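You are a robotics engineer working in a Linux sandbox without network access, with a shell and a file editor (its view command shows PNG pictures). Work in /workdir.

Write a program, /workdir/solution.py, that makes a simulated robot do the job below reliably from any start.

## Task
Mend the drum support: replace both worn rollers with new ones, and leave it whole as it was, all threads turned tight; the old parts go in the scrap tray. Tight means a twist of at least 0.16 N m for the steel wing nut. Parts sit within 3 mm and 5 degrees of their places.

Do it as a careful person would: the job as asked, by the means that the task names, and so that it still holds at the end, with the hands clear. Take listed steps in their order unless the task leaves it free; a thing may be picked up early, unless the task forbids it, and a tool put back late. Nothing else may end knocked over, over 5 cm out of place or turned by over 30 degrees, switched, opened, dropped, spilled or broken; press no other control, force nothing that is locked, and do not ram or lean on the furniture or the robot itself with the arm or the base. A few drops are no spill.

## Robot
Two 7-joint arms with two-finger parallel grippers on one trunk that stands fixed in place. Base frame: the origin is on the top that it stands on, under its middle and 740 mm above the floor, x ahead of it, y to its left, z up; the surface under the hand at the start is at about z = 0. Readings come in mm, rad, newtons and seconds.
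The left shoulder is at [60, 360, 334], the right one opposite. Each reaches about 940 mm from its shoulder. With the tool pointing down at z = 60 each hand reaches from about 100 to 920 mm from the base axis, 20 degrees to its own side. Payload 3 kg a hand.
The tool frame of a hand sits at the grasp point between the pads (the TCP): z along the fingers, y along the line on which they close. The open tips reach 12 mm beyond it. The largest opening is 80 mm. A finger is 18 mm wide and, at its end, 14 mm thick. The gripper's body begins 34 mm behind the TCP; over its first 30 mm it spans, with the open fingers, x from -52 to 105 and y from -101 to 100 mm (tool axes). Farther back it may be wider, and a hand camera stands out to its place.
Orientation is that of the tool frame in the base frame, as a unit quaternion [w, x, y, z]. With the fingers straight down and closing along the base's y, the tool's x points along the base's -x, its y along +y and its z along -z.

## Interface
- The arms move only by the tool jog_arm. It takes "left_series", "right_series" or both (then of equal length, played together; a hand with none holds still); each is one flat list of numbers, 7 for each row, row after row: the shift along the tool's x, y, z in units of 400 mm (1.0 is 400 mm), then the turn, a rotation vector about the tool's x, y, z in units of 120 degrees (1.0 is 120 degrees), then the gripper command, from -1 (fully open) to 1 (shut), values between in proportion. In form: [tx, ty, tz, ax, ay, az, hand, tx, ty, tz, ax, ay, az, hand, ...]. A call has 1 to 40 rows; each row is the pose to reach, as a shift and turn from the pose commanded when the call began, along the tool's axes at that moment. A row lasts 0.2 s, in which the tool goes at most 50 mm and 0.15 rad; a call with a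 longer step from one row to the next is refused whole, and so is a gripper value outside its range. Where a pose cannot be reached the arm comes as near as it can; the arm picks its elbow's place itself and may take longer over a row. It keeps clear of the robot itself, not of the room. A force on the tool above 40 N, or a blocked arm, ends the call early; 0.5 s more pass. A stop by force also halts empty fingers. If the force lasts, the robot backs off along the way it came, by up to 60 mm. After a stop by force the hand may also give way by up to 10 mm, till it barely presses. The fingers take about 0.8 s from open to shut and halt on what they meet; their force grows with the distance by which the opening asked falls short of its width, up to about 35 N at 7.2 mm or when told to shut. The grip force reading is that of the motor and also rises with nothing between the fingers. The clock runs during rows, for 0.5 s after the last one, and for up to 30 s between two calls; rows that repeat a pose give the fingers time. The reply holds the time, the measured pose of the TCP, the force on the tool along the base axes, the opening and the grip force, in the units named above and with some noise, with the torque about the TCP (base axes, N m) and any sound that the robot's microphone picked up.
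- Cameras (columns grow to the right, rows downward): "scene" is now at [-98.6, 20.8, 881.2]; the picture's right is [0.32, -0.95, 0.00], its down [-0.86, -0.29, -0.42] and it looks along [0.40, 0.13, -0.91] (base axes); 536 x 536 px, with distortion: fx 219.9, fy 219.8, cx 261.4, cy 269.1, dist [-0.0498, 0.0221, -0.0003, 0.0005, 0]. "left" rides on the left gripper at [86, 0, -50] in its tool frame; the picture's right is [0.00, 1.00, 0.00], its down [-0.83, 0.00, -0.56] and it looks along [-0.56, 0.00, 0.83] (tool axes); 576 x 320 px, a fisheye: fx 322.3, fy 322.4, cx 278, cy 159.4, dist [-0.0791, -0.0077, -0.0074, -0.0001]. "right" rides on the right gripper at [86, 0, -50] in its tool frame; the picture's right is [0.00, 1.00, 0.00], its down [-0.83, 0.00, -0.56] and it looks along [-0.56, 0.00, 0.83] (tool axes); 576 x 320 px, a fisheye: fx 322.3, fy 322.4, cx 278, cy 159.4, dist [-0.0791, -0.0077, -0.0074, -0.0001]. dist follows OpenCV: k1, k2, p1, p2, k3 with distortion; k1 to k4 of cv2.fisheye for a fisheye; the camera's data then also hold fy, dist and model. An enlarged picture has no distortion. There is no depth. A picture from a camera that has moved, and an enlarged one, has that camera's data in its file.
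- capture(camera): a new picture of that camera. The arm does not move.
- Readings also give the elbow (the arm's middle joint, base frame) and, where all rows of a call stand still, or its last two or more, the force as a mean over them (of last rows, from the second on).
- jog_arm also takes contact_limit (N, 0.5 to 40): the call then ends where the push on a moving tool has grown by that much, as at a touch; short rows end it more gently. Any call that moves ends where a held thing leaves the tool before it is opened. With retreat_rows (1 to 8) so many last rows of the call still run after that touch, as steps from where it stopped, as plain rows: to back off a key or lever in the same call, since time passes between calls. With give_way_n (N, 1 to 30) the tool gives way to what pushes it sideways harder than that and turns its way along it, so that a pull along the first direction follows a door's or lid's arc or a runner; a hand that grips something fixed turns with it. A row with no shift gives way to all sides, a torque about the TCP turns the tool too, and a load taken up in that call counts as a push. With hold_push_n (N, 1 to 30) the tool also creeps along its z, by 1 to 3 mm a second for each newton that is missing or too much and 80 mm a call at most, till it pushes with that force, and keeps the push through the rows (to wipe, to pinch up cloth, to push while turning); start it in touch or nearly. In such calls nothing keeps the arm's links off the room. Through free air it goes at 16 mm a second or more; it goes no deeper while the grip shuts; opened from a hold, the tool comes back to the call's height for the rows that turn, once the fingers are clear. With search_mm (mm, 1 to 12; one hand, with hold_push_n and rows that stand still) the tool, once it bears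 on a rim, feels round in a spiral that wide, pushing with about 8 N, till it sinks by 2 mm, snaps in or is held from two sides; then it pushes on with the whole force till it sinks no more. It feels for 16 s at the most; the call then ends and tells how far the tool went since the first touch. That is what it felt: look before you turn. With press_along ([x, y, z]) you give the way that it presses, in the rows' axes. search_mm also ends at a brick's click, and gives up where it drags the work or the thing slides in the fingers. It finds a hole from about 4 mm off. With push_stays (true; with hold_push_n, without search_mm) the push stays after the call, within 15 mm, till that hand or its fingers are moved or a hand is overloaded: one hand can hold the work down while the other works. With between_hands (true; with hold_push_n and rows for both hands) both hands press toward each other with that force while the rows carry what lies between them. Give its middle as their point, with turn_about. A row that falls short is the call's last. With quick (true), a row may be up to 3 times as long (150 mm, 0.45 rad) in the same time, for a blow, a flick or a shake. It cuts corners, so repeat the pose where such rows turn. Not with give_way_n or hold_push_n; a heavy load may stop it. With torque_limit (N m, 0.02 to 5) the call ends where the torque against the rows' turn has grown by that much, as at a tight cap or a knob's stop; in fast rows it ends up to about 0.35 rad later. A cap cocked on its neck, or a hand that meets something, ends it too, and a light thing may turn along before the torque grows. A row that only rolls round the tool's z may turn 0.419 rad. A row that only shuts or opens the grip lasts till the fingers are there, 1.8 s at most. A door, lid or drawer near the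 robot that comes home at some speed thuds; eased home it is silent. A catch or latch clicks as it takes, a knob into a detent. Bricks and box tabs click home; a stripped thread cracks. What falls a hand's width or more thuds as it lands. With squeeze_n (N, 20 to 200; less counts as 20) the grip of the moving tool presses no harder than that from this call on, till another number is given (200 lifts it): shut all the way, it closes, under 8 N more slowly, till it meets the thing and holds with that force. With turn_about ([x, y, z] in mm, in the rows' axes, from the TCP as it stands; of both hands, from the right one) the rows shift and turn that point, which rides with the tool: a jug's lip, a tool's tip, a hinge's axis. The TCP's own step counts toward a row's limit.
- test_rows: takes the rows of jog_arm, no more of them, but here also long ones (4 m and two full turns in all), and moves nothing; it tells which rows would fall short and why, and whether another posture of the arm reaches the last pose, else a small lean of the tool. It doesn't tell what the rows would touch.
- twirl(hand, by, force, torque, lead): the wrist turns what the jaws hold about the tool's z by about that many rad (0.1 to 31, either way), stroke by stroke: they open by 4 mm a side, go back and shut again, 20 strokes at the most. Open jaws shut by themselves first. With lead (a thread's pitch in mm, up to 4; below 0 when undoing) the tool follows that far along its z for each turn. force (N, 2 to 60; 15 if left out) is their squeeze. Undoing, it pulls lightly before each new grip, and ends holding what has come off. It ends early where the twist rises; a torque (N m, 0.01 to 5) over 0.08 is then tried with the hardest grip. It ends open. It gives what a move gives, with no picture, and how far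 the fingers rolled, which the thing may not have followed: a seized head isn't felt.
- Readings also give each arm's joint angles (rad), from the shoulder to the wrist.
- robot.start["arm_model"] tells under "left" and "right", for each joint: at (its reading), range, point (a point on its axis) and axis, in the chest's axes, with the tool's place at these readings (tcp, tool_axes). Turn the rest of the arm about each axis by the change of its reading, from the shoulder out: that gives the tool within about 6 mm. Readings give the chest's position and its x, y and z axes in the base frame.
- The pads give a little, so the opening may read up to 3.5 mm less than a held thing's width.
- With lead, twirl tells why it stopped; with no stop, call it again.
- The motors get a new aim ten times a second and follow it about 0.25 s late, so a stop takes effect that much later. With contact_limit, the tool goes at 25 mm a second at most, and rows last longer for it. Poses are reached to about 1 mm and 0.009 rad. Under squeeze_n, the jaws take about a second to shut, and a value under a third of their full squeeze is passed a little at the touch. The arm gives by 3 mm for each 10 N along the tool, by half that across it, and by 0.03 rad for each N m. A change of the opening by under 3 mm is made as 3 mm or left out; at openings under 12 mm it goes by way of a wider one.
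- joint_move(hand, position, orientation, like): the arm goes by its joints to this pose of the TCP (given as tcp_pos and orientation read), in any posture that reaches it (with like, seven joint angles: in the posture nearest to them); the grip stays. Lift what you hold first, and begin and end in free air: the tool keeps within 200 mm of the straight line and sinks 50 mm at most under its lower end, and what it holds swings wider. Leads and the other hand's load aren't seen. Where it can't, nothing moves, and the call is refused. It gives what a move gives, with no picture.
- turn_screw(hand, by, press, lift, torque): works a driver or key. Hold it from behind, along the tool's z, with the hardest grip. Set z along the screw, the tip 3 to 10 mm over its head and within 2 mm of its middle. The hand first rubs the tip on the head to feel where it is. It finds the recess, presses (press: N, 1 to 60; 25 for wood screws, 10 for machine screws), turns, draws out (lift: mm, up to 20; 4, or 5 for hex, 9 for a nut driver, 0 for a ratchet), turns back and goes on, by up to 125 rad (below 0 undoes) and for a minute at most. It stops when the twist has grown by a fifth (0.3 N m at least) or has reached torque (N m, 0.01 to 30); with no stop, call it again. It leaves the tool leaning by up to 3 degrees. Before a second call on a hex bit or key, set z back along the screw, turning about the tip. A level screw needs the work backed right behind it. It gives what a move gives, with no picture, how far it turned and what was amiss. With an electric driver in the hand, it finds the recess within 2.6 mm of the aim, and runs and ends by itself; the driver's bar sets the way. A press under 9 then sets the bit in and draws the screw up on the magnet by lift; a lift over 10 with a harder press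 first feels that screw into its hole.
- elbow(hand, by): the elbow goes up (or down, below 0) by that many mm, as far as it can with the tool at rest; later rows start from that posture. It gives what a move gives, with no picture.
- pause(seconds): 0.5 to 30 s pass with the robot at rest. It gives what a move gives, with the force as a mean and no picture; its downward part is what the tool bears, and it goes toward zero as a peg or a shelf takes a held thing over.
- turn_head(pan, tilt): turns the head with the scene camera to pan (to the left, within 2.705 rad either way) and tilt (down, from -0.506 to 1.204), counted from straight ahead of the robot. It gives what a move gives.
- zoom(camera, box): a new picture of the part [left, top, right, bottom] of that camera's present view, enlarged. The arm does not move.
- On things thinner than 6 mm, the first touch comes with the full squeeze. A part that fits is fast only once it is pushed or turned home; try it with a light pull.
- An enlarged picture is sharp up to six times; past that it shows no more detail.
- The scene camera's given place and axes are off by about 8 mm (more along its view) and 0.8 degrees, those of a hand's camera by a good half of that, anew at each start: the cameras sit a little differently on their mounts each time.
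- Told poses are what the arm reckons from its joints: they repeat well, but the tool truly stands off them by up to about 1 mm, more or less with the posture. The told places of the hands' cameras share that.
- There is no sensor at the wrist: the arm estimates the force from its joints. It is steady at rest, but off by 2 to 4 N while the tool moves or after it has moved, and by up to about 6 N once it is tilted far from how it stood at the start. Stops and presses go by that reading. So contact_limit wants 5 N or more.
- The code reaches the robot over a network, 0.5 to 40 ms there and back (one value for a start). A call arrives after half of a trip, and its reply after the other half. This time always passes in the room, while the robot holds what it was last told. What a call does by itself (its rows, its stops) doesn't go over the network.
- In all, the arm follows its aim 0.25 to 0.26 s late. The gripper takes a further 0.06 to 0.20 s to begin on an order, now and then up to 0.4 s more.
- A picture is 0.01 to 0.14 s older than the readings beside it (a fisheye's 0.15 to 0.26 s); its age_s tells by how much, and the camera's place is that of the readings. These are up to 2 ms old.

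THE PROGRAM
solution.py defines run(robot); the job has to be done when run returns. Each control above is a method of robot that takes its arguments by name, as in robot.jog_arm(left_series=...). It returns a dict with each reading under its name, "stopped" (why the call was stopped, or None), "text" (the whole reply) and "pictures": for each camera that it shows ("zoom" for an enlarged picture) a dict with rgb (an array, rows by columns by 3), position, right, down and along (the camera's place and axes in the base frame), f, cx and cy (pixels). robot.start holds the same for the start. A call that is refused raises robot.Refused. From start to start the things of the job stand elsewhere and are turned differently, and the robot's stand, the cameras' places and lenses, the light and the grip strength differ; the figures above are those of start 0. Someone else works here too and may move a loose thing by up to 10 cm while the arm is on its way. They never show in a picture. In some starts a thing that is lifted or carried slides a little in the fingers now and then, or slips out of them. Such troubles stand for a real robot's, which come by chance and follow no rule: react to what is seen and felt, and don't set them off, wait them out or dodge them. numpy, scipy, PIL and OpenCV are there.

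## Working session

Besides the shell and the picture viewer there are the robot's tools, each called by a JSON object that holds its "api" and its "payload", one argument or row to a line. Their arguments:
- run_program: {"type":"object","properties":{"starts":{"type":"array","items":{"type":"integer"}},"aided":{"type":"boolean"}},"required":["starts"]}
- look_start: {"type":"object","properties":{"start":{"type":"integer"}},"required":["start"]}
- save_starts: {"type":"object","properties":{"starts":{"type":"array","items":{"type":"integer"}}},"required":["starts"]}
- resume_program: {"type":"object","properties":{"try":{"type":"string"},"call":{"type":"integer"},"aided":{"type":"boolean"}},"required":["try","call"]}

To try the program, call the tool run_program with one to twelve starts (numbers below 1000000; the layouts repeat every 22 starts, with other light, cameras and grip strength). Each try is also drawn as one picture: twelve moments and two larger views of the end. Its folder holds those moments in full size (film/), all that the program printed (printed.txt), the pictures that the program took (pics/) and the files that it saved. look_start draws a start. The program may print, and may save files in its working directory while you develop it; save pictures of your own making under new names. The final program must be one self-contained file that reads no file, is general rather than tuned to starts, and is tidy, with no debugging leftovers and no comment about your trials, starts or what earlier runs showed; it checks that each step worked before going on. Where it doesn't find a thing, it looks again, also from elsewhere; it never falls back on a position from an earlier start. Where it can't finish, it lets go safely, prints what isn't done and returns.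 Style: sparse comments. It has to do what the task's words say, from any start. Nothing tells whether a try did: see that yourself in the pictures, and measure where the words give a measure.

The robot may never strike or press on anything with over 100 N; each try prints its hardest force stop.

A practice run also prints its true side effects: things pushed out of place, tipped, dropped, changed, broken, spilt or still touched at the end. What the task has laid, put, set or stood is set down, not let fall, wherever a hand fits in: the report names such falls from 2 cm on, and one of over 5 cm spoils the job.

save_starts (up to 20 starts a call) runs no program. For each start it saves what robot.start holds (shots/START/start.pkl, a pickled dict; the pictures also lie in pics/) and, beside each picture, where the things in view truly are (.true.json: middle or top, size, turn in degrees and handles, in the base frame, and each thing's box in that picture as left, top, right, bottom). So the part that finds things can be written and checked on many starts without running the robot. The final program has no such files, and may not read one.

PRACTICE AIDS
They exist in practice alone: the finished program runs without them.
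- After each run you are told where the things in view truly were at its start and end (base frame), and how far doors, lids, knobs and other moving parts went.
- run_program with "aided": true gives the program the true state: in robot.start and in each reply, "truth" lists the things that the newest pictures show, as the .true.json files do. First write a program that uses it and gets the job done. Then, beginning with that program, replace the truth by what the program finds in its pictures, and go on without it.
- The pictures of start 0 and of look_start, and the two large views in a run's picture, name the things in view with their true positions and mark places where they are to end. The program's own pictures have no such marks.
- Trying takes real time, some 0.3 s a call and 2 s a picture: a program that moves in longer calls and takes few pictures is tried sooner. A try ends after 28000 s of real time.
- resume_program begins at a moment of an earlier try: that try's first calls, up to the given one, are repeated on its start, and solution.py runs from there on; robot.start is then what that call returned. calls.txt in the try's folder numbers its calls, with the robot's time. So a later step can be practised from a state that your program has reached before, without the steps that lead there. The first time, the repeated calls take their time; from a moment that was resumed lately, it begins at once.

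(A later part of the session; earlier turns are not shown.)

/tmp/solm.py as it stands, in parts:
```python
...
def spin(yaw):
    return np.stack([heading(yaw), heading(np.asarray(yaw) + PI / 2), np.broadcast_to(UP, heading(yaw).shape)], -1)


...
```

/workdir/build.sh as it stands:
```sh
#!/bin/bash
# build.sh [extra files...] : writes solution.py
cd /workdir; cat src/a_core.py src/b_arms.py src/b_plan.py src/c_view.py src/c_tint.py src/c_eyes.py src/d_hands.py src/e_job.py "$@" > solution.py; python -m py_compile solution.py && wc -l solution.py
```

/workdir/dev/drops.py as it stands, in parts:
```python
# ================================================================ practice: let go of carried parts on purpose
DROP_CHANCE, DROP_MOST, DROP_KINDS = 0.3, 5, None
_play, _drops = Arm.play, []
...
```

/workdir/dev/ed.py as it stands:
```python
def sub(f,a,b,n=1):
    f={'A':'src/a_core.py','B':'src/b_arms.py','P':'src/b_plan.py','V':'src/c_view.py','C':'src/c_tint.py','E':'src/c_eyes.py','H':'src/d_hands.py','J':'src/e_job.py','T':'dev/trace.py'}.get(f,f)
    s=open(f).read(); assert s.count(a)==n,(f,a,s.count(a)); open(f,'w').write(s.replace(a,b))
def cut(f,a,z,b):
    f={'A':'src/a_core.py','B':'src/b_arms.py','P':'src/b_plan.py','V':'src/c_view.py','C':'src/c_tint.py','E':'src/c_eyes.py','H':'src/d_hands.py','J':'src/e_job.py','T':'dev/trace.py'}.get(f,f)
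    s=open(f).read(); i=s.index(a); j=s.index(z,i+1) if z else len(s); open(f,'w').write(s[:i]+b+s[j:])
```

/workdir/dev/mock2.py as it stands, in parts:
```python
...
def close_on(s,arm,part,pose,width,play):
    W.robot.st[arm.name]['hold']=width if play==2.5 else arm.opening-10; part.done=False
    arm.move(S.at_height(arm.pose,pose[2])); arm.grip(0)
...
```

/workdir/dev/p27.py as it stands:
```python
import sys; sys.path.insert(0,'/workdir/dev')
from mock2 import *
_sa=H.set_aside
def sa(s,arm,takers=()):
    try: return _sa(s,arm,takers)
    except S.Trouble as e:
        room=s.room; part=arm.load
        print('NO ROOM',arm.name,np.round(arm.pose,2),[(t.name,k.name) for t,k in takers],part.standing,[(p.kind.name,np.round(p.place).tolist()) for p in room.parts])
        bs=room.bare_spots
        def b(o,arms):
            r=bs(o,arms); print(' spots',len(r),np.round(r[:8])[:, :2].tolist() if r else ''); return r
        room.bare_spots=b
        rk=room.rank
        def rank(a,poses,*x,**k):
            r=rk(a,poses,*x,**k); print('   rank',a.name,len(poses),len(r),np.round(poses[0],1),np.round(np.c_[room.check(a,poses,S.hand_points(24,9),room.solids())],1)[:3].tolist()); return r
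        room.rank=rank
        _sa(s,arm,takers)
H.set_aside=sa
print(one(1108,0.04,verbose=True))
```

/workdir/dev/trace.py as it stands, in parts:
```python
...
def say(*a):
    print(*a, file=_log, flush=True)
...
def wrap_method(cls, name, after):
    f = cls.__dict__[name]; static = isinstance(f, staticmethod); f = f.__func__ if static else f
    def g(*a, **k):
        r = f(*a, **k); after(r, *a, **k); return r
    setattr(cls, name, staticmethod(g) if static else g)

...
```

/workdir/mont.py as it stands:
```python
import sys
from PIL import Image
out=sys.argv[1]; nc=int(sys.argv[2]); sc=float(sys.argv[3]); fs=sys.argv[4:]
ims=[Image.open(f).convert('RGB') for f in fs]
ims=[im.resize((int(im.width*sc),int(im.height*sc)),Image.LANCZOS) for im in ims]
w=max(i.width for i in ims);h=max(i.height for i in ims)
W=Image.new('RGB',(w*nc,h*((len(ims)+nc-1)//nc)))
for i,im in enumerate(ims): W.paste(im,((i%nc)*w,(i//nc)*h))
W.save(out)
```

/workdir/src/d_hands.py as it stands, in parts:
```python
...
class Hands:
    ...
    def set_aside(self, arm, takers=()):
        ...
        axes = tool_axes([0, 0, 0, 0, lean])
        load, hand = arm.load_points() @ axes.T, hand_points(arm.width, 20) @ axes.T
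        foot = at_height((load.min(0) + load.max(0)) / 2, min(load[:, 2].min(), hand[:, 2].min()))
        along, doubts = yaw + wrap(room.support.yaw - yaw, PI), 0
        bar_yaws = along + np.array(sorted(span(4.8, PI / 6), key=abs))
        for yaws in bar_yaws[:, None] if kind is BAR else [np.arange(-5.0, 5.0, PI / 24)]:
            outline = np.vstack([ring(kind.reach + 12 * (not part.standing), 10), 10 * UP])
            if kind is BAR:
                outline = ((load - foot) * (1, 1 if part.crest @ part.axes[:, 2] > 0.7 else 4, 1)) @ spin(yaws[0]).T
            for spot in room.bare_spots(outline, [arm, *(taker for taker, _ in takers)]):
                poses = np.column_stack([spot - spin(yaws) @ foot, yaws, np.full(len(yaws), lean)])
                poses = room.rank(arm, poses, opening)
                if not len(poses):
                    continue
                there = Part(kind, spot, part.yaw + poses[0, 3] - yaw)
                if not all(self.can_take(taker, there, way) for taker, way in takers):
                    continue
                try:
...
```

```bash
sleep 570; cut -c1-220 /tmp/bars.txt
```

```text
1200 base 12 OK calls 487 12s right ('tie bar', [448.0, -563.0, 10.0], 0) 
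1201 base 13 OK calls 505 24s left ('tie bar', [407.0, 69.0, 8.0], 126) 
1202 base 14 OK calls 509 17s right ('tie bar', [229.0, 99.0, 10.0], 0) 
1203 base 15 OK calls 552 12s left ('tie bar', [277.0, 205.0, 8.0], 126) 
1204 base 16 OK calls 476 17s left ('tie bar', [296.0, 284.0, 10.0], 0) 
1205 base 17 OK calls 473 14s left ('tie bar', [379.0, 348.0, 10.0], 0) 
1206 base 18 OK calls 494 18s left ('tie bar', [336.0, 30.0, 10.0], 0) 
1207 base 19 OK calls 506 16s left ('tie bar', [404.0, 38.0, 8.0], 126) 
1208 base 20 OK calls 464 17s left  
1209 base 21 OK calls 514 16s right ('tie bar', [288.0, -242.0, 8.0], 126) 
1210 base 0 OK calls 478 8s left ('tie bar', [271.0, 262.0, 10.0], 0) 
1211 base 1 OK calls 490 12s left ('tie bar', [383.0, 381.0, 8.0], 126) 
1212 base 2 OK calls 506 15s left ('tie bar', [220.0, 202.0, 10.0], 0) 
1213 base 3 OK calls 508 17s left ('tie bar', [217.0, 308.0, 10.0], 0) 
1215 base 5 FAIL there is no room on the table for the tie bar calls 179 15s left ('tie bar', [149.0, 172.0, 8.0], 126) 
1214 base 4 OK calls 505 28s left ('tie bar', [350.0, 430.0, 10.0], 0) 
1216 base 6 OK calls 501 15s left ('tie bar', [347.0, 475.0, 8.0], 126) 
1217 base 7 OK calls 486 17s left ('tie bar', [318.0, 430.0, 10.0], 0) 
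1218 base 8 OK calls 502 26s left ('tie bar', [341.0, 306.0, 8.0], 126) 
1219 base 9 OK calls 483 19s left ('tie bar', [645.0, 447.0, 10.0], 0) 
1220 base 10 OK calls 484 14s left ('tie bar', [316.0, 565.0, 8.0], 126) 
1222 base 12 OK calls 506 12s right ('tie bar', [350.0, -388.0, 10.0], 0) 
1221 base 11 OK calls 507 28s left ('tie bar', [366.0, 365.0, 8.0], 126) 
1223 base 13 OK calls 488 13s left ('tie bar', [314.0, 319.0, 10.0], 0) 
1224 base 14 OK calls 511 18s right ('tie bar', [227.0, 307.0, 10.0], 0) 
1226 base 16 OK calls 485 17s left ('tie bar', [368.0, 586.0, 8.0], 126) 
1225 base 15 OK calls 507 26s left ('tie bar', [436.0, 403.0, 8.0], 126) 
1227 base 17 OK calls 474 13s left ('tie bar', [355.0, 503.0, 10.0], 0) 
1228 base 18 OK calls 476 15s left ('tie bar', [305.0, 369.0, 10.0], 0) 
1229 base 19 OK calls 471 8s left ('tie bar', [292.0, -7.0, 10.0], 0) 
1230 base 20 OK calls 609 23s left ('tie bar', [435.0, 129.0, 10.0], 0) 
1232 base 0 OK calls 487 17s left ('tie bar', [354.0, 500.0, 8.0], 126) 
1233 base 1 OK calls 493 17s left ('tie bar', [324.0, 455.0, 10.0], 0) 
1234 base 2 OK calls 487 28s left ('tie bar', [375.0, 328.0, 10.0], 0) 
1235 base 3 OK calls 525 30s left ('tie bar', [137.0, 233.0, 8.0], 126) 
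1236 base 4 OK calls 498 16s left ('tie bar', [383.0, 528.0, 8.0], 126) 
1237 base 5 OK calls 512 21s left ('tie bar', [426.0, 432.0, 8.0], 126) 
1238 base 6 OK calls 487 17s left ('tie bar', [305.0, 470.0, 10.0], 0) 
1239 base 7 OK calls 481 12s left ('tie bar', [431.0, 491.0, 10.0], 0) 
1240 base 8 FAIL there is no room on the table for the tie bar calls 179 11s left ('tie bar', [334.0, 282.0, 8.0], 126) 
1241 base 9 OK calls 485 19s left ('tie bar', [576.0, 450.0, 8.0], 126) 
1242 base 10 OK calls 482 9s left ('tie bar', [155.0, 116.0, 10.0], 0) 
1243 base 11 OK calls 472 7s left ('tie bar', [259.0, 218.0, 10.0], 0) 
1244 base 12 OK calls 523 17s right ('tie bar', [325.0, -412.0, 10.0], 0) 
1245 base 13 OK calls 455 12s left  
1246 base 14 OK calls 501 15s right ('tie bar', [270.0, -27.0, 10.0], 0) 
1247 base 15 OK calls 502 8s left ('tie bar', [294.0, 343.0, 8.0], 126) 
1248 base 16 OK calls 523 12s left ('tie bar', [233.0, 224.0, 8.0], 126) 
1249 base 17 OK calls 480 8s left ('tie bar', [269.0, 296.0, 10.0], 0) 
1250 base 18 OK calls 473 17s left ('tie bar', [506.0, 665.0, 10.0], 0) 
```

```bash
cd /workdir; sleep 120; tail -17 /tmp/bars.txt | cut -c1-200; pgrep -f mock2 | wc -l; sed -i 's/^print(one(1108,0.04,verbose=True))/print(one(int(sys.argv[1]),0.4,verbose=True))/' dev/p27.py; KIND=bar python dev/p27.py 1240 | sed -n '/NO ROOM/,$p' | cut -c1-260 | head -60
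```

```text
1250 base 18 OK calls 473 17s left ('tie bar', [506.0, 665.0, 10.0], 0) 
1251 base 19 OK calls 476 7s left ('tie bar', [234.0, 242.0, 10.0], 0) 
1252 base 20 OK calls 481 8s left ('tie bar', [260.0, 267.0, 10.0], 0) 
1253 base 21 OK calls 525 20s right ('tie bar', [384.0, -390.0, 8.0], 126) 
1254 base 0 OK calls 476 8s left ('tie bar', [307.0, 247.0, 10.0], 0) 
1231 base 21 FAIL too much has gone wrong calls 1110 365s right ('tie bar', [333.0, -302.0, 8.0], 126) 
1256 base 2 OK calls 474 8s left ('tie bar', [257.0, 285.0, 10.0], 0) 
1255 base 1 OK calls 512 17s left ('tie bar', [185.0, -59.0, 8.0], 126) 
1257 base 3 OK calls 475 8s left ('tie bar', [254.0, 281.0, 10.0], 0) 
1258 base 4 FAIL there is no room on the table for the tie bar calls 178 16s left ('tie bar', [270.0, 215.0, 8.0], 126) 
1259 base 5 OK calls 507 13s left ('tie bar', [307.0, 272.0, 10.0], 0) 
1260 base 6 OK calls 456 11s left  
1261 base 7 FAIL no hand can get at the tie bar calls 187 8s left ('tie bar', [491.0, 115.0, 8.0], 126) 
1262 base 8 OK calls 467 17s left ('tie bar', [384.0, 469.0, 10.0], 0) 
1263 base 9 OK calls 551 19s left ('tie bar', [406.0, 81.0, 10.0], 0) 
1264 base 10 OK calls 489 15s left ('tie bar', [405.0, 502.0, 10.0], 0) 
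1265 base 11 OK calls 455 15s left  
0
NO ROOM right [320.31 259.2  135.     0.92  -0.35] [('right', 'tie bar')] False [('wing nut', [552.0, 272.0, 0.0]), ('wing nut', [152.0, 0.0, 0.0]), ('tie bar', [341.0, 277.0, 133.0]), ('sleeve', [407.0, 244.0, 58.0]), ('sleeve', [279.0, 116.0, 58.0]), ('worn 
 spots 0 
 spots 0 
 spots 0 
 spots 0 
 spots 0 
 spots 0 
 spots 0 
 spots 0 
 spots 0 
 spots 1 [[328.0, 368.0]]
   rank right 1 0 [335.4 393.3  16.4  -1.8  -0.4] [[-1.0, -99.0, -99.0, -99.0]]
 spots 0 
 spots 1 [[328.0, 320.0]]
   rank right 1 0 [347.1 338.2  16.4  -2.4  -0.4] [[-1.0, -99.0, -99.0, -99.0]]
 spots 1 [[328.0, 320.0]]
   rank right 1 0 [347.1 338.2  16.4   3.9  -0.4] [[-1.0, -99.0, -99.0, -99.0]]
 spots 0 
 spots 1 [[328.0, 368.0]]
   rank right 1 0 [335.4 393.3  16.4   4.5  -0.4] [[-1.0, -99.0, -99.0, -99.0]]
 spots 0 
 spots 0 
 spots 0 
 spots 0 
NO ROOM right [320.31 259.2  135.     0.92  -0.35] [('left', 'tie bar')] False [('wing nut', [552.0, 272.0, 0.0]), ('wing nut', [152.0, 0.0, 0.0]), ('tie bar', [341.0, 277.0, 133.0]), ('sleeve', [407.0, 244.0, 58.0]), ('sleeve', [279.0, 116.0, 58.0]), ('worn r
 spots 0 
 spots 0 
 spots 0 
 spots 0 
 spots 0 
 spots 0 
 spots 0 
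 spots 0 
 spots 0 
 spots 0 
 spots 0 
 spots 0 
 spots 0 
 spots 0 
 spots 0 
 spots 0 
 spots 0 
 spots 0 
 spots 0 
 spots 0 
 spots 0 
 spots 0 
 spots 0 
 spots 0 
 spots 0 
 spots 0 
 spots 0 
 spots 0 
 spots 0 
 spots 0 
 spots 0 
 spots 0 
 spots 0 
 spots 0 
 spots 0 
```

```bash
cd /workdir; PYTHONPATH=dev python - <<'EOF'
from ed import *
sub('H','''                outline = ((load - foot) * (1, 1 if part.crest @ part.axes[:, 2] > 0.7 else 4, 1)) @ spin(yaws[0]).T
''','''                outline = ((load - foot) * (1, 1 if part.crest @ part.axes[:, 2] > 0.7 else 2, 1)) @ spin(yaws[0]).T
''')
EOF
export KIND=bar; for p in "1215 1240" "1258 1231" "1261"; do for s in $p; do python dev/p28.py $s 0.4 | sed -n '/DROP/,$p' > /tmp/o$s.txt & done; wait; done; for s in 1215 1240 1258 1231 1261; do grep -A1 -E "tie bar" /tmp/o$s.txt | cut -c1-150 | (head -24; echo ...; tail -1); tail -1 /tmp/o$s.txt; done; python mont.py /tmp/m.png 2 1 /tmp/m1215.png /tmp/m1258.png /tmp/m1231.png /tmp/m1261.png
```

```text
DROP tie bar [149.0, 172.0, 8.0] 126
Setback: the tie bar slipped out of the left hand
Next: find the tie bar
Next: stand the tie bar on the table
   tip left False tie bar [149.0, 172.0, 8.0] yaw -2.46 tilt 126
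   tip right False tie bar [149.0, 172.0, 8.0] yaw -2.46 tilt 126
   closed right tie bar [149.0, 172.0, 8.0] yaw -2.46 tilt 126 [127.44, 157.94, 16.12, 3.83, 0.3]
   down right [208.63, -6.87, 16.12, 1.83, 0.3]
Next: stand the tie bar on the table
   tip left True tie bar [227.0, -29.0, 10.0] yaw 1.83 tilt 0
Next: take off the sleeve
--
Next: fit the tie bar
   closed left tie bar [227.0, -29.0, 10.0] yaw 1.83 tilt 0 [227.37, -28.95, 19.0, -1.31, 0.0]
Next: fit the wing nut
--
1215 base 5 OK calls 527 16s left ('tie bar', [149.0, 172.0, 8.0], 126) 
...
1215 base 5 OK calls 527 16s left ('tie bar', [149.0, 172.0, 8.0], 126) 
DROP tie bar [334.0, 282.0, 8.0] 126
Setback: the tie bar slipped out of the left hand
Next: find the tie bar
Next: stand the tie bar on the table
   tip left False tie bar [334.0, 282.0, 8.0] yaw -2.22 tilt 126
   tip right False tie bar [334.0, 282.0, 8.0] yaw -2.22 tilt 126
   closed right tie bar [334.0, 282.0, 8.0] yaw -2.22 tilt 126 [320.31, 259.2, 16.36, 0.92, -0.35]
   down right [320.58, 342.69, 16.36, 1.31, -0.35]
Next: stand the tie bar on the table
   tip left False tie bar [325.0, 369.0, 8.0] yaw -1.83 tilt 126
   tip right False tie bar [325.0, 369.0, 8.0] yaw -1.83 tilt 126
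   closed left tie bar [325.0, 369.0, 8.0] yaw -1.83 tilt 126 [334.18, 393.45, 16.12, 1.31, 0.3]
   down left [410.08, 562.95, 16.12, 0.79, 0.3]
Next: stand the tie bar on the table
   tip left True tie bar [400.0, 536.0, 10.0] yaw -2.36 tilt 0
Next: take off the sleeve
--
Next: fit the tie bar
   closed left tie bar [400.0, 536.0, 10.0] yaw -2.36 tilt 0 [400.32, 535.68, 19.0, 0.79, 0.0]
Next: fit the wing nut
--
1240 base 8 OK calls 534 29s left ('tie bar', [334.0, 282.0, 8.0], 126) 
...
1240 base 8 OK calls 534 29s left ('tie bar', [334.0, 282.0, 8.0], 126) 
DROP tie bar [270.0, 215.0, 8.0] 126
Setback: the tie bar slipped out of the left hand
Next: find the tie bar
Next: stand the tie bar on the table
   tip left False tie bar [270.0, 215.0, 8.0] yaw -2.34 tilt 126
   tip right False tie bar [270.0, 215.0, 8.0] yaw -2.34 tilt 126
   closed right tie bar [270.0, 215.0, 8.0] yaw -2.34 tilt 126 [286.33, 235.74, 16.36, 3.94, -0.35]
   down right [202.21, 76.92, 16.36, 2.36, -0.35]
Next: stand the tie bar on the table
   tip left False tie bar [182.0, 94.0, 8.0] yaw 2.36 tilt 126
   tip right False tie bar [182.0, 94.0, 8.0] yaw 2.36 tilt 126
   closed left tie bar [182.0, 94.0, 8.0] yaw 2.36 tilt 126 [184.4, 94.73, 16.12, -0.79, 0.3]
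   down left [377.27, 576.4, 16.12, 0.79, 0.3]
Next: stand the tie bar on the table
   tip left True tie bar [368.0, 584.0, 10.0] yaw -2.36 tilt 0
Next: take off the sleeve
--
Next: fit the tie bar
   closed left tie bar [368.0, 584.0, 10.0] yaw -2.36 tilt 0 [367.68, 584.32, 19.0, 0.79, 0.0]
Next: fit the wing nut
--
1258 base 4 OK calls 540 35s left ('tie bar', [270.0, 215.0, 8.0], 126) 
...
1258 base 4 OK calls 540 35s left ('tie bar', [270.0, 215.0, 8.0], 126) 
DROP tie bar [333.0, -302.0, 8.0] 126
Setback: the tie bar slipped out of the right hand
Next: find the tie bar
Next: stand the tie bar on the table
   tip right False tie bar [333.0, -302.0, 8.0] yaw -0.88 tilt 126
   tip left False tie bar [333.0, -302.0, 8.0] yaw -0.88 tilt 126
   closed right new roller [308.0, -332.0, 15.0] yaw 0.00 tilt 0 [309.44, -330.63, 23.0, 0.76, 0.66]
--
Next: stand the tie bar on the table
   tip right False tie bar [333.0, -302.0, 8.0] yaw -0.88 tilt 126
   tip left True tie bar [321.0, -311.0, 10.0] yaw -0.88 tilt 0
Next: stand the tie bar on the table
   closed left tie bar [321.0, -311.0, 10.0] yaw -0.88 tilt 0 [321.05, -311.39, 19.0, -0.88, 0.0]
   down left [408.0, 224.0, 19.0, -0.79, 0.0]
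Next: stand the tie bar on the table
   closed right tie bar [408.0, 224.0, 10.0] yaw -0.79 tilt 0 [408.0, 224.0, 19.0, 2.36, 0.0]
   down right [296.0, 144.0, 19.0, 2.36, 0.0]
Next: stand the tie bar on the table
   closed right tie bar [296.0, 144.0, 10.0] yaw -0.79 tilt 0 [296.0, 144.0, 19.0, 2.36, 0.0]
   down right [296.0, 144.0, 19.0, 2.36, 0.0]
Next: stand the tie bar on the table
   closed right tie bar [296.0, 144.0, 10.0] yaw -0.79 tilt 0 [296.0, 144.0, 19.0, 2.36, 0.0]
   down right [296.0, 144.0, 19.0, 2.36, 0.0]
Next: stand the tie bar on the table
...
1231 base 21 FAIL enough calls 304 39s right ('tie bar', [333.0, -302.0, 8.0], 126) 
DROP tie bar [491.0, 115.0, 8.0] 126
Setback: the tie bar slipped out of the left hand
Next: find the tie bar
Next: stand the tie bar on the table
   tip left False tie bar [491.0, 115.0, 8.0] yaw -1.77 tilt 126
   tip right False tie bar [491.0, 115.0, 8.0] yaw -1.77 tilt 126
   drag left False tie bar [491.0, 115.0, 8.0] yaw -1.77 tilt 126
   drag right False tie bar [491.0, 115.0, 8.0] yaw -1.77 tilt 126
Next: stand the tie bar on the table
   tip left False tie bar [491.0, 115.0, 8.0] yaw -1.77 tilt 126
   tip right False tie bar [491.0, 115.0, 8.0] yaw -1.77 tilt 126
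   drag left True tie bar [502.0, 141.0, 8.0] yaw -1.77 tilt 126
Next: find the tie bar
Next: stand the tie bar on the table
   tip left False tie bar [502.0, 141.0, 8.0] yaw -1.77 tilt 126
   tip right False tie bar [502.0, 141.0, 8.0] yaw -1.77 tilt 126
   drag left False tie bar [502.0, 141.0, 8.0] yaw -1.77 tilt 126
   drag right False tie bar [502.0, 141.0, 8.0] yaw -1.77 tilt 126
1261 base 7 FAIL no hand can get at the tie bar calls 187 8s left ('tie bar', [491.0, 115.0, 8.0], 126) 
...
1261 base 7 FAIL no hand can get at the tie bar calls 187 8s left ('tie bar', [491.0, 115.0, 8.0], 126) 
```

View /tmp/m.png

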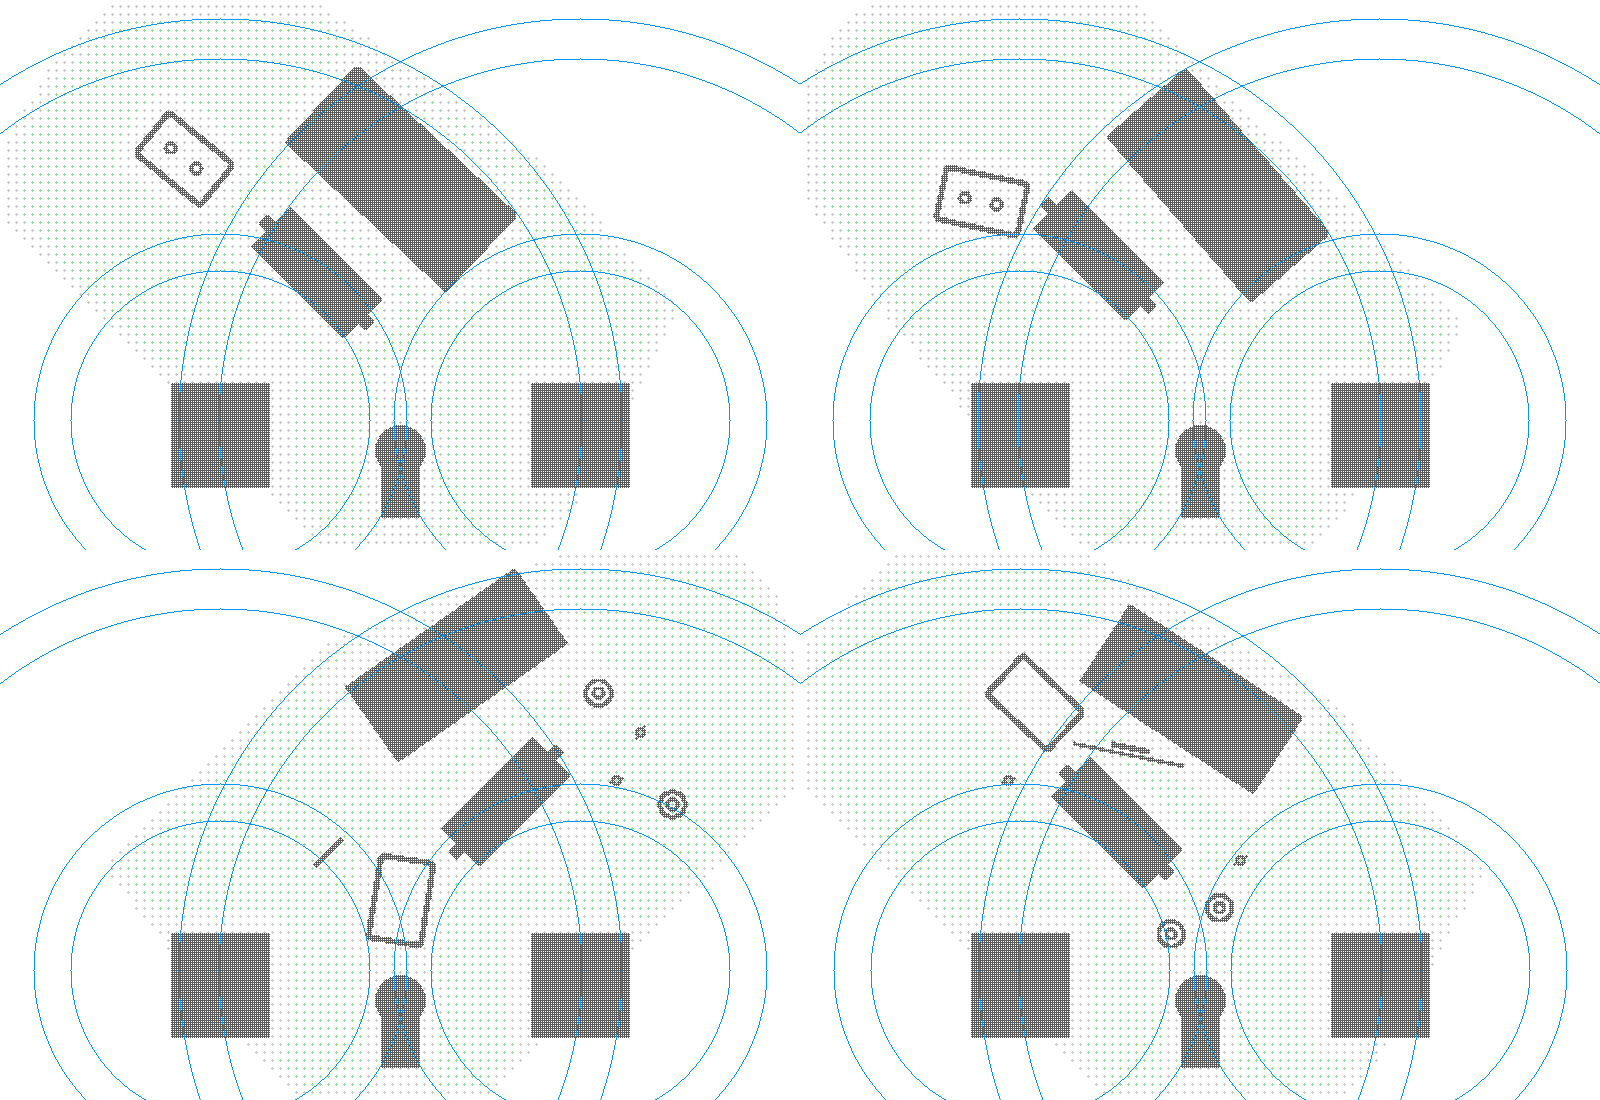

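```bash
cd /workdir; sed -i "s/arm.opening-10; part.done=False/arm.opening-10; part.done=part.hemmed_in=False/" dev/mock2.py; sed "s/DROP_CHANCE, DROP_MOST, DROP_KINDS = 0.3, 5, None/DROP_CHANCE, DROP_MOST, DROP_KINDS = 1.0, 3, ['tie bar']/" dev/drops.py > dev/bardrops.py; cat >> dev/bardrops.py <<'EOF'
wrap_method(Hands, 'drag', lambda r, s, arm, part: say('  DRAG', SPY.n, r, arm.name))
wrap_method(Hands, 'tip_back', lambda r, s, arm, part: say('  TIP', SPY.n, r, arm.name))
wrap_method(Hands, 'put_on', lambda r, s, arm, part, post: say('  PUT', SPY.n, arm.name, part.kind.name))
EOF
./build.sh dev/trace.py dev/bardrops.py
```

```text
2450 solution.py
```

{"api": "run_program", "payload": {
  "starts": [30,21,26,14,42,35],
  "aided": true
}}

```text
start 30: the program ran to its end; ended at 1202 s after 717 calls; force stops 0; side effects: none; picture: runs/057_start30/film.png
truly, at the start (base frame, mm): new roller middle [166.0, -109.0, 15.0], turned 11.0 degrees; spacer sleeve middle [407.0, 244.0, 67.0], turned -135.0 degrees; new roller middle [144.0, 132.0, 15.0], turned -132.0 degrees; spacer sleeve middle [279.0, 117.0, 67.0], turned -135.0 degrees; tie bar middle [343.0, 180.0, 86.0], turned -135.0 degrees; idler pulley middle [375.0, 148.0, 37.0], turned -135.0 degrees; steel wing nut middle [407.0, 244.0, 92.0], turned -135.0 degrees; steel wing nut middle [279.0, 117.0, 92.0], turned -135.0 degrees; pulley clip middle [375.0, 148.0, 52.0], turned -135.0 degrees; worn roller middle [407.0, 244.0, 43.0], turned -135.0 degrees; worn roller middle [279.0, 117.0, 43.0], turned -135.0 degrees; drum scrap top [533.0, 409.0, 4.0], turned -170.0 degrees; drum support leaflet middle [519.0, -18.0, 133.0], turned -152.0 degrees; scrap tray middle [533.0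, 409.0, 18.0], turned -170.0 degrees
truly, at the end (base frame, mm): new roller middle [407.0, 244.0, 43.0], turned 11.0 degrees; new roller middle [279.0, 117.0, 43.0], turned -133.0 degrees; spacer sleeve middle [280.0, 116.0, 67.0], turned -83.0 degrees; tie bar middle [343.0, 181.0, 86.0], turned -135.0 degrees; idler pulley middle [375.0, 148.0, 37.0], turned -135.0 degrees; steel wing nut middle [407.0, 244.0, 92.0], turned -136.0 degrees; steel wing nut middle [279.0, 117.0, 92.0], turned -136.0 degrees; pulley clip middle [375.0, 148.0, 52.0], turned -135.0 degrees; worn roller middle [567.0, 415.0, 19.0], turned -40.0 degrees; worn roller middle [504.0, 405.0, 19.0], turned -103.0 degrees; drum scrap top [534.0, 410.0, 4.0], turned -170.0 degrees
414 Setback: the tie bar slipped out of the left hand
458 Setback: the tie bar slipped out of the left hand
496 Setback: the tie bar is slipping out of the left hand
715 The drum support is mended.

start 21: the program ran to its end; ended at 991 s after 614 calls; force stops 0; side effects: none; picture: runs/057_start21/film.png
truly, at the start (base frame, mm): new roller middle [308.0, -332.0, 15.0], turned 139.0 degrees; spacer sleeve middle [322.0, -159.0, 67.0], turned -45.0 degrees; new roller middle [615.0, -396.0, 15.0], turned 85.0 degrees; spacer sleeve middle [449.0, -286.0, 67.0], turned -45.0 degrees; tie bar middle [385.0, -223.0, 86.0], turned -45.0 degrees; idler pulley middle [417.0, -191.0, 37.0], turned -45.0 degrees; steel wing nut middle [322.0, -159.0, 92.0], turned -45.0 degrees; steel wing nut middle [449.0, -286.0, 92.0], turned -45.0 degrees; pulley clip middle [417.0, -191.0, 52.0], turned -45.0 degrees; worn roller middle [322.0, -159.0, 43.0], turned -45.0 degrees; worn roller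 middle [449.0, -286.0, 43.0], turned -45.0 degrees; drum scrap top [200.0, -1.0, 4.0], turned -9.0 degrees; drum support leaflet middle [669.0, -113.0, 133.0], turned -55.0 degrees
truly, at the end (base frame, mm): new roller middle [449.0, -287.0, 43.0], turned 139.0 degrees; spacer sleeve middle [322.0, -159.0, 67.0], turned -30.0 degrees; new roller middle [322.0, -158.0, 43.0], turned 122.0 degrees; spacer sleeve middle [449.0, -287.0, 67.0], turned -42.0 degrees; tie bar middle [386.0, -223.0, 86.0], turned -45.0 degrees; idler pulley middle [417.0, -191.0, 37.0], turned -45.0 degrees; steel wing nut middle [322.0, -159.0, 92.0], turned 134.0 degrees; steel wing nut middle [449.0, -286.0, 92.0], turned -46.0 degrees; pulley clip middle [417.0, -191.0, 52.0], turned -45.0 degrees; worn roller middle [234.0, -6.0, 19.0], turned 0.0 degrees; worn roller middle [167.0, 5.0, 19.0], turned -95.0 degrees; drum scrap top [200.0, -1.0, 4.0], turned -9.0 degrees
609 The drum support is mended.

start 26: the program ran to its end; ended at 1183 s after 725 calls; force stops 0; side effects: none; picture: runs/057_start26/film.png
truly, at the start (base frame, mm): new roller middle [189.0, 201.0, 15.0], turned 37.0 degrees; spacer sleeve middle [442.0, 279.0, 67.0], turned -135.0 degrees; new roller middle [172.0, 4.0, 15.0], turned -77.0 degrees; spacer sleeve middle [315.0, 152.0, 67.0], turned -135.0 degrees; tie bar middle [378.0, 216.0, 86.0], turned -135.0 degrees; idler pulley middle [410.0, 184.0, 37.0], turned -135.0 degrees; steel wing nut middle [442.0, 279.0, 92.0], turned -135.0 degrees; steel wing nut middle [315.0, 152.0, 92.0], turned -135.0 degrees; pulley clip middle [410.0, 184.0, 52.0], turned -135.0 degrees; worn roller middle [442.0, 279.0, 43.0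], turned -135.0 degrees; worn roller middle [315.0, 152.0, 43.0], turned -135.0 degrees; drum scrap top [498.0, 437.0, 4.0], turned -102.0 degrees; drum support leaflet middle [530.0, -35.0, 133.0], turned -139.0 degrees; scrap tray middle [498.0, 437.0, 18.0], turned -102.0 degrees
truly, at the end (base frame, mm): new roller middle [315.0, 152.0, 43.0], turned 37.0 degrees; new roller middle [442.0, 279.0, 43.0], turned -77.0 degrees; spacer sleeve middle [315.0, 151.0, 67.0], turned -59.0 degrees; tie bar middle [378.0, 215.0, 86.0], turned -135.0 degrees; idler pulley middle [410.0, 184.0, 37.0], turned -135.0 degrees; steel wing nut middle [442.0, 279.0, 92.0], turned -136.0 degrees; steel wing nut middle [315.0, 152.0, 92.0], turned -137.0 degrees; pulley clip middle [410.0, 184.0, 52.0], turned -135.0 degrees; worn roller middle [492.0, 428.0, 19.0], turned -135.0 degrees; worn roller middle [516.0, 488.0, 19.0], turned -120.0 degrees; drum scrap top [505.0, 461.0, 4.0], turned -111.0 degrees
214 Setback: the tie bar slipped out of the left hand
468 Setback: the tie bar slipped out of the right hand
510 Setback: the tie bar slipped out of the right hand
723 The drum support is mended.

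start 14: the program ran to its end; ended at 591 s after 360 calls; force stops 0; side effects: none; picture: runs/057_start14/film.png
truly, at the start (base frame, mm): new roller middle [173.0, 204.0, 15.0], turned -4.0 degrees; spacer sleeve middle [315.0, 360.0, 67.0], turned -90.0 degrees; new roller middle [405.0, -191.0, 15.0], turned 85.0 degrees; spacer sleeve middle [315.0, 180.0, 67.0], turned -90.0 degrees; tie bar middle [315.0, 270.0, 86.0], turned -90.0 degrees; idler pulley middle [360.0, 270.0, 37.0], turned -90.0 degrees; steel wing nut middle [315.0, 360.0, 92.0], turned -90.0 degrees; steel wing nut middle [315.0, 180.0, 92.0], turned -90.0 degrees; pulley clip middle [360.0, 270.0, 52.0], turned -90.0 degrees; worn roller middle [315.0, 360.0, 43.0], turned -90.0 degrees; worn roller middle [315.0, 180.0, 43.0], turned -90.0 degrees; drum scrap top [437.0, 561.0, 4.0], turned -81.0 degrees; drum support leaflet middle [609.0, 195.0, 133.0], turned -97.0 degrees; scrap tray middle [437.0, 561.0, 18.0], turned -81.0 degrees
truly, at the end (base frame, mm): new roller middle [166.0, 202.0, 15.0], turned -2.0 degrees; spacer sleeve middle [280.0, 64.0, 9.0], turned -112.0 degrees; new roller middle [405.0, -191.0, 15.0], turned 85.0 degrees; spacer sleeve middle [315.0, 180.0, 67.0], turned -90.0 degrees; tie bar middle [220.0, 219.0, 8.0], turned -88.0 degrees; idler pulley middle [360.0, 270.0, 37.0], turned -90.0 degrees; steel wing nut middle [138.0, 257.0, 11.0], turned -78.0 degrees; steel wing nut middle [199.0, 95.0, 11.0], turned -45.0 degrees; pulley clip middle [360.0, 270.0, 52.0], turned -90.0 degrees; worn roller middle [315.0, 360.0, 43.0], turned -90.0 degrees; worn roller middle [315.0, 180.0, 43.0], turned -90.0 degrees; drum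 scrap top [437.0, 561.0, 4.0], turned -81.0 degrees
138 Setback: the wing nut slipped out of the right hand
249 Setback: the tie bar slipped out of the right hand
290 Setback: the tie bar is slipping out of the right hand
337 Setback: the right arm finds no way to its next place
339 Setback: the right arm finds no way to its next place
341 Setback: the right arm finds no way to its next place
343 Setback: the right arm finds no way to its next place
345 Setback: the right arm finds no way to its next place
347 Setback: the right arm finds no way to its next place
349 Setback: the right arm finds no way to its next place
351 Setback: the right arm finds no way to its next place
353 Setback: the right arm finds no way to its next place
355 Setback: the right arm finds no way to its next place
357 Setback: the right arm finds no way to its next place
357 Stopped: too much has gone wrong.
357 Not done: stand the wing nut on the table; stand the tie bar on the table; take off the sleeve; take off the worn roller; take off the worn roller; put the worn roller in the scrap tray; put the worn roller in the scrap tray; fit the new roller; fit the new roller; fit the sleeve; fit the sleeve; fit the tie bar; fit the wing nut; fit the wing nut; check the work

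start 42: the program ran to its end; ended at 1319 s after 805 calls; force stops 0; side effects: none; picture: runs/057_start42/film.png
truly, at the start (base frame, mm): new roller middle [96.0, 69.0, 15.0], turned -12.0 degrees; spacer sleeve middle [407.0, 244.0, 67.0], turned -135.0 degrees; new roller middle [90.0, -61.0, 15.0], turned 106.0 degrees; spacer sleeve middle [279.0, 117.0, 67.0], turned -135.0 degrees; tie bar middle [343.0, 180.0, 86.0], turned -135.0 degrees; idler pulley middle [375.0, 148.0, 37.0], turned -135.0 degrees; steel wing nut middle [407.0, 244.0, 92.0], turned -135.0 degrees; steel wing nut middle [279.0, 117.0, 92.0], turned -135.0 degrees; pulley clip middle [375.0, 148.0, 52.0], turned -135.0 degrees; worn roller middle [407.0, 244.0, 43.0], turned -135.0 degrees; worn roller middle [279.0, 117.0, 43.0], turned -135.0 degrees; drum scrap top [439.0, 451.0, 4.0], turned -153.0 degrees; drum support leaflet middle [578.0, 65.0, 133.0], turned -133.0 degrees; scrap tray middle [439.0, 451.0, 18.0], turned -153.0 degrees
truly, at the end (base frame, mm): new roller middle [280.0, 117.0, 43.0], turned -13.0 degrees; spacer sleeve middle [406.0, 244.0, 67.0], turned -120.0 degrees; new roller middle [407.0, 245.0, 43.0], turned 106.0 degrees; spacer sleeve middle [280.0, 117.0, 67.0], turned 179.0 degrees; tie bar middle [343.0, 180.0, 86.0], turned -135.0 degrees; idler pulley middle [375.0, 148.0, 37.0], turned -135.0 degrees; steel wing nut middle [407.0, 244.0, 92.0], turned 44.0 degrees; steel wing nut middle [279.0, 117.0, 92.0], turned -136.0 degrees; pulley clip middle [375.0, 148.0, 52.0], turned -135.0 degrees; worn roller middle [470.0, 468.0, 19.0], turned -153.0 degrees; worn roller middle [413.0, 438.0, 19.0], turned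 -65.0 degrees; drum scrap top [439.0, 451.0, 4.0], turned -153.0 degrees
213 Setback: the tie bar is slipping out of the left hand
497 Setback: the tie bar slipped out of the left hand
537 Setback: the tie bar slipped out of the left hand
803 The drum support is mended.

start 35: the program ran to its end; ended at 1153 s after 716 calls; force stops 0; side effects: none; picture: runs/057_start35/film.png
truly, at the start (base frame, mm): new roller middle [342.0, -96.0, 15.0], turned 53.0 degrees; spacer sleeve middle [407.0, 244.0, 67.0], turned -135.0 degrees; new roller middle [154.0, 195.0, 15.0], turned 143.0 degrees; spacer sleeve middle [279.0, 117.0, 67.0], turned -135.0 degrees; tie bar middle [343.0, 180.0, 86.0], turned -135.0 degrees; idler pulley middle [375.0, 148.0, 37.0], turned -135.0 degrees; steel wing nut middle [407.0, 244.0, 92.0], turned -135.0 degrees; steel wing nut middle [279.0, 117.0, 92.0], turned -135.0 degrees; pulley clip middle [375.0, 148.0, 52.0], turned -135.0 degrees; worn roller middle [407.0, 244.0, 43.0], turned -135.0 degrees; worn roller middle [279.0, 117.0, 43.0], turned -135.0 degrees; drum scrap top [471.0, 416.0, 4.0], turned -142.0 degrees; drum support leaflet middle [628.0, -4.0, 133.0], turned -129.0 degrees; scrap tray middle [471.0, 416.0, 18.0], turned -142.0 degrees
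truly, at the end (base frame, mm): new roller middle [279.0, 117.0, 43.0], turned 60.0 degrees; new roller middle [406.0, 243.0, 43.0], turned 143.0 degrees; spacer sleeve middle [279.0, 117.0, 67.0], turned -113.0 degrees; tie bar middle [343.0, 180.0, 86.0], turned -135.0 degrees; idler pulley middle [375.0, 148.0, 37.0], turned -135.0 degrees; steel wing nut middle [407.0, 244.0, 92.0], turned -136.0 degrees; steel wing nut middle [279.0, 117.0, 92.0], turned -136.0 degrees; pulley clip middle [375.0, 148.0, 52.0], turned -135.0 degrees; worn roller middle [442.0, 393.0, 19.0], turned -108.0 degrees; worn roller middle [493.0, 435.0, 19.0], turned -140.0 degrees; drum scrap top [471.0, 416.0, 4.0], turned -142.0 degrees
419 Setback: the tie bar slipped out of the left hand
485 Setback: the tie bar slipped out of the left hand
518 Setback: the tie bar slipped out of the left hand
714 The drum support is mended.
```

```bash
cd /workdir; grep -v examine runs/057_start14/trace.txt | sed -n '/Next: take off the wing nut/,$p' | cut -c1-210 | head -100; python dev/rep.py 057_start26 | grep -v -E "test |swing" | cut -c1-200
```

```text
67 Next: take off the wing nut
  closed 80 right [315.06, 360.05, 95.5, 1.96, 0.0] 19.7
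  stop 138 stopped in row 5 (right hand): the held thing left the tool; the commanded pose is now the measured one
138 Setback: the wing nut slipped out of the right hand
138 Next: find the wing nut
  inspect 170 True [189.2, 239.5, 11.0] tilt 0 err [-0.8, 0.5, -0.0] true tilt 0 post None
170 Next: take off the wing nut
  closed 176 right [314.91, 180.05, 95.5, 1.97, 0.0] 19.7
  lower 238 -0.6
241 Next: take off the tie bar
  closed 247 right [314.99, 270.05, 95.0, 1.57, 0.0] 5.8
  DROP 247 tie bar [315.0, 270.0, 119.0, 2.0, 0.0]
249 Setback: the tie bar slipped out of the right hand
251 Next: find the tie bar
  swing 273 right 82 -> 17 elbow [161.0, -150.0, 563.0] pose [303.7, 257.0, 164.8, 0.9, -0.0] j [1.1, 0.5, 0.1, 1.8, -0.1, 0.9, 0.4]
  inspect 281 True [314.5, 270.8, 70.7] tilt 179 err [-0.5, -0.2, -15.3] true tilt 0 post None
281 Next: stand the tie bar on the table
  closed 287 right [314.36, 295.83, 76.71, 1.57, 0.0] 27.8
  DROP 288 tie bar [314.0, 296.0, 93.0, 2.0, 0.0]
290 Setback: the tie bar is slipping out of the right hand
  stop 291 stopped in row 1 (right hand): the held thing left the tool; the commanded pose is now the measured one
  DROP 293 tie bar [297.0, 225.0, 146.0, 2.0, -0.0]
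295 Next: find the tie bar
  inspect 320 True [220.0, 218.7, 9.0] tilt 127 err [0.0, -0.3, 1.0] true tilt 126 post None
320 Next: stand the tie bar on the table
  TIP 320 False right
  TIP 320 False left
  TIP 320 False right
  TIP 320 False left
  closed 325 right [315.06, 360.05, 73.0, 2.46, 0.0] 20.2
  lower 332 -0.1
335 Next: stand the wing nut on the table
  TIP 335 False right
  TIP 335 False left
  test 336 right hand would fall short: row 4 (row 4: the arm would meet the robot's body; short by 84.0 mm and 0.0 rad; no clear posture reaches the last pose from here; 
  test 337 right hand would fall short: row 5 (row 5: the arm would meet the robot's body; short by 84.0 mm and 0.0 rad; no clear posture reaches the last pose from here; 
337 Setback: the right arm finds no way to its next place
337 Next: stand the wing nut on the table
  TIP 337 False right
  TIP 337 False left
  test 338 right hand would fall short: row 4 (row 4: the arm would meet the robot's body; short by 84.0 mm and 0.0 rad; no clear posture reaches the last pose from here; 
  test 339 right hand would fall short: row 5 (row 5: the arm would meet the robot's body; short by 84.0 mm and 0.0 rad; no clear posture reaches the last pose from here; 
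339 Setback: the right arm finds no way to its next place
339 Next: stand the wing nut on the table
  TIP 339 False right
  TIP 339 False left
  test 340 right hand would fall short: row 4 (row 4: the arm would meet the robot's body; short by 84.0 mm and 0.0 rad; no clear posture reaches the last pose from here; 
  test 341 right hand would fall short: row 4 (row 4: the arm would meet the robot's body; short by 84.0 mm and 0.0 rad; no clear posture reaches the last pose from here; 
341 Setback: the right arm finds no way to its next place
341 Next: stand the wing nut on the table
  TIP 341 False right
  TIP 341 False left
  test 342 right hand would fall short: row 4 (row 4: the arm would meet the robot's body; short by 84.0 mm and 0.0 rad; no clear posture reaches the last pose from here; 
  test 343 right hand would fall short: row 4 (row 4: the arm would meet the robot's body; short by 84.0 mm and 0.0 rad; no clear posture reaches the last pose from here; 
343 Setback: the right arm finds no way to its next place
343 Next: stand the wing nut on the table
  TIP 343 False right
  TIP 343 False left
  test 344 right hand would fall short: row 4 (row 4: the arm would meet the robot's body; short by 84.0 mm and 0.0 rad; no clear posture reaches the last pose from here; 
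  test 345 right hand would fall short: row 4 (row 4: the arm would meet the robot's body; short by 84.0 mm and 0.0 rad; no clear posture reaches the last pose from here; 
345 Setback: the right arm finds no way to its next place
345 Next: stand the wing nut on the table
  TIP 345 False right
  TIP 345 False left
  test 346 right hand would fall short: row 4 (row 4: the arm would meet the robot's body; short by 84.0 mm and 0.0 rad; no clear posture reaches the last pose from here; 
  test 347 right hand would fall short: row 4 (row 4: the arm would meet the robot's body; short by 84.0 mm and 0.0 rad; no clear posture reaches the last pose from here; 
347 Setback: the right arm finds no way to its next place
347 Next: stand the wing nut on the table
  TIP 347 False right
  TIP 347 False left
  test 348 right hand would fall short: row 4 (row 4: the arm would meet the robot's body; short by 84.0 mm and 0.0 rad; no clear posture reaches the last pose from here; 
  test 349 right hand would fall short: row 5 (row 5: the arm would meet the robot's body; short by 84.0 mm and 0.0 rad; no clear posture reaches the last pose from here; 
349 Setback: the right arm finds no way to its next place
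349 Next: stand the wing nut on the table
  TIP 349 False right
  TIP 349 False left
  test 350 right hand would fall short: row 4 (row 4: the arm would meet the robot's body; short by 84.0 mm and 0.0 rad; no clear posture reaches the last pose from here; 
  test 351 right hand would fall short: row 4 (row 4: the arm would meet the robot's body; short by 84.0 mm and 0.0 rad; no clear posture reaches the last pose from here; 
351 Setback: the right arm finds no way to its next place
351 Next: stand the wing nut on the table
  TIP 351 False right
  TIP 351 False left
  test 352 right hand would fall short: row 4 (row 4: the arm would meet the robot's body; short by 84.0 mm and 0.0 rad; no clear posture reaches the last pose from here; 
  test 353 right hand would fall short: row 4 (row 4: the arm would meet the robot's body; short by 84.0 mm and 0.0 rad; no clear posture reaches the last pose from here; 
353 Setback: the right arm finds no way to its next place
353 Next: stand the wing nut on the table
  TIP 353 False right
  TIP 353 False left
  test 354 right hand would fall short: row 4 (row 4: the arm would meet the robot's body; short by 84.0 mm and 0.0 rad; no clear posture reaches the last pose from here; 
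  test 355 right hand would fall short: row 4 (row 4: the arm would meet the robot's body; short by 84.0 mm and 0.0 rad; no clear posture reaches the last pose from here; 
355 Setback: the right arm finds no way to its next place
355 Next: stand the wing nut on the table
  TIP 355 False right
  TIP 355 False left
  test 356 right hand would fall short: row 4 (row 4: the arm would meet the robot's body; short by 84.0 mm and 0.0 rad; no clear posture reaches the last pose from here; 
  test 357 right hand would fall short: row 5 (row 5: the arm would meet the robot's body; short by 84.0 mm and 0.0 rad; no clear posture reaches the last pose from here; 
357 Setback: the right arm finds no way to its next place
357 Stopped: too much has gone wrong.
357 Not done: stand the wing nut on the table; stand the tie bar on the table; take off the sleeve; take off the worn roller; take off the worn roller; put the worn roller in the scrap tray; put the worn roller
== runs/057_start26 {'cal': 0.71, 'tray': 0.56, 'spot': 0.56, 'held': 0.46, 'whole': 0.58} MOVED [(219, 'scrap tray', [7.0, 24.0, 0.0])]
    DROP 212 tie bar [383.0, 275.0, 135.0, 1.0, 0.0]
    214 Setback: the tie bar slipped out of the left hand
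    214 Next: find the tie bar
    inspect 245 True [309.5, 320.1, 10.0] tilt 0 err [-0.5, -0.9, 0.0] true tilt 0 post None
    lower 389 52.6
    PUT 395 left new roller
    PUT 414 left new roller
    PUT 431 left sleeve
    PUT 451 left sleeve
    DROP 466 tie bar [310.0, 321.0, 77.0, 1.0, 0.0]
    468 Setback: the tie bar slipped out of the right hand
    470 Next: find the tie bar
    inspect 498 True [310.5, 321.4, 10.0] tilt 0 err [0.5, 0.4, 0.0] true tilt 0 post None
    DROP 508 tie bar [310.0, 321.0, 92.0, 1.0, 0.0]
    510 Setback: the tie bar slipped out of the right hand
    512 Next: find the tie bar
    inspect 541 True [312.0, 323.0, 10.0] tilt 0 err [-0.0, -0.0, 0.0] true tilt 0 post None
    PUT 563 right tie bar
```

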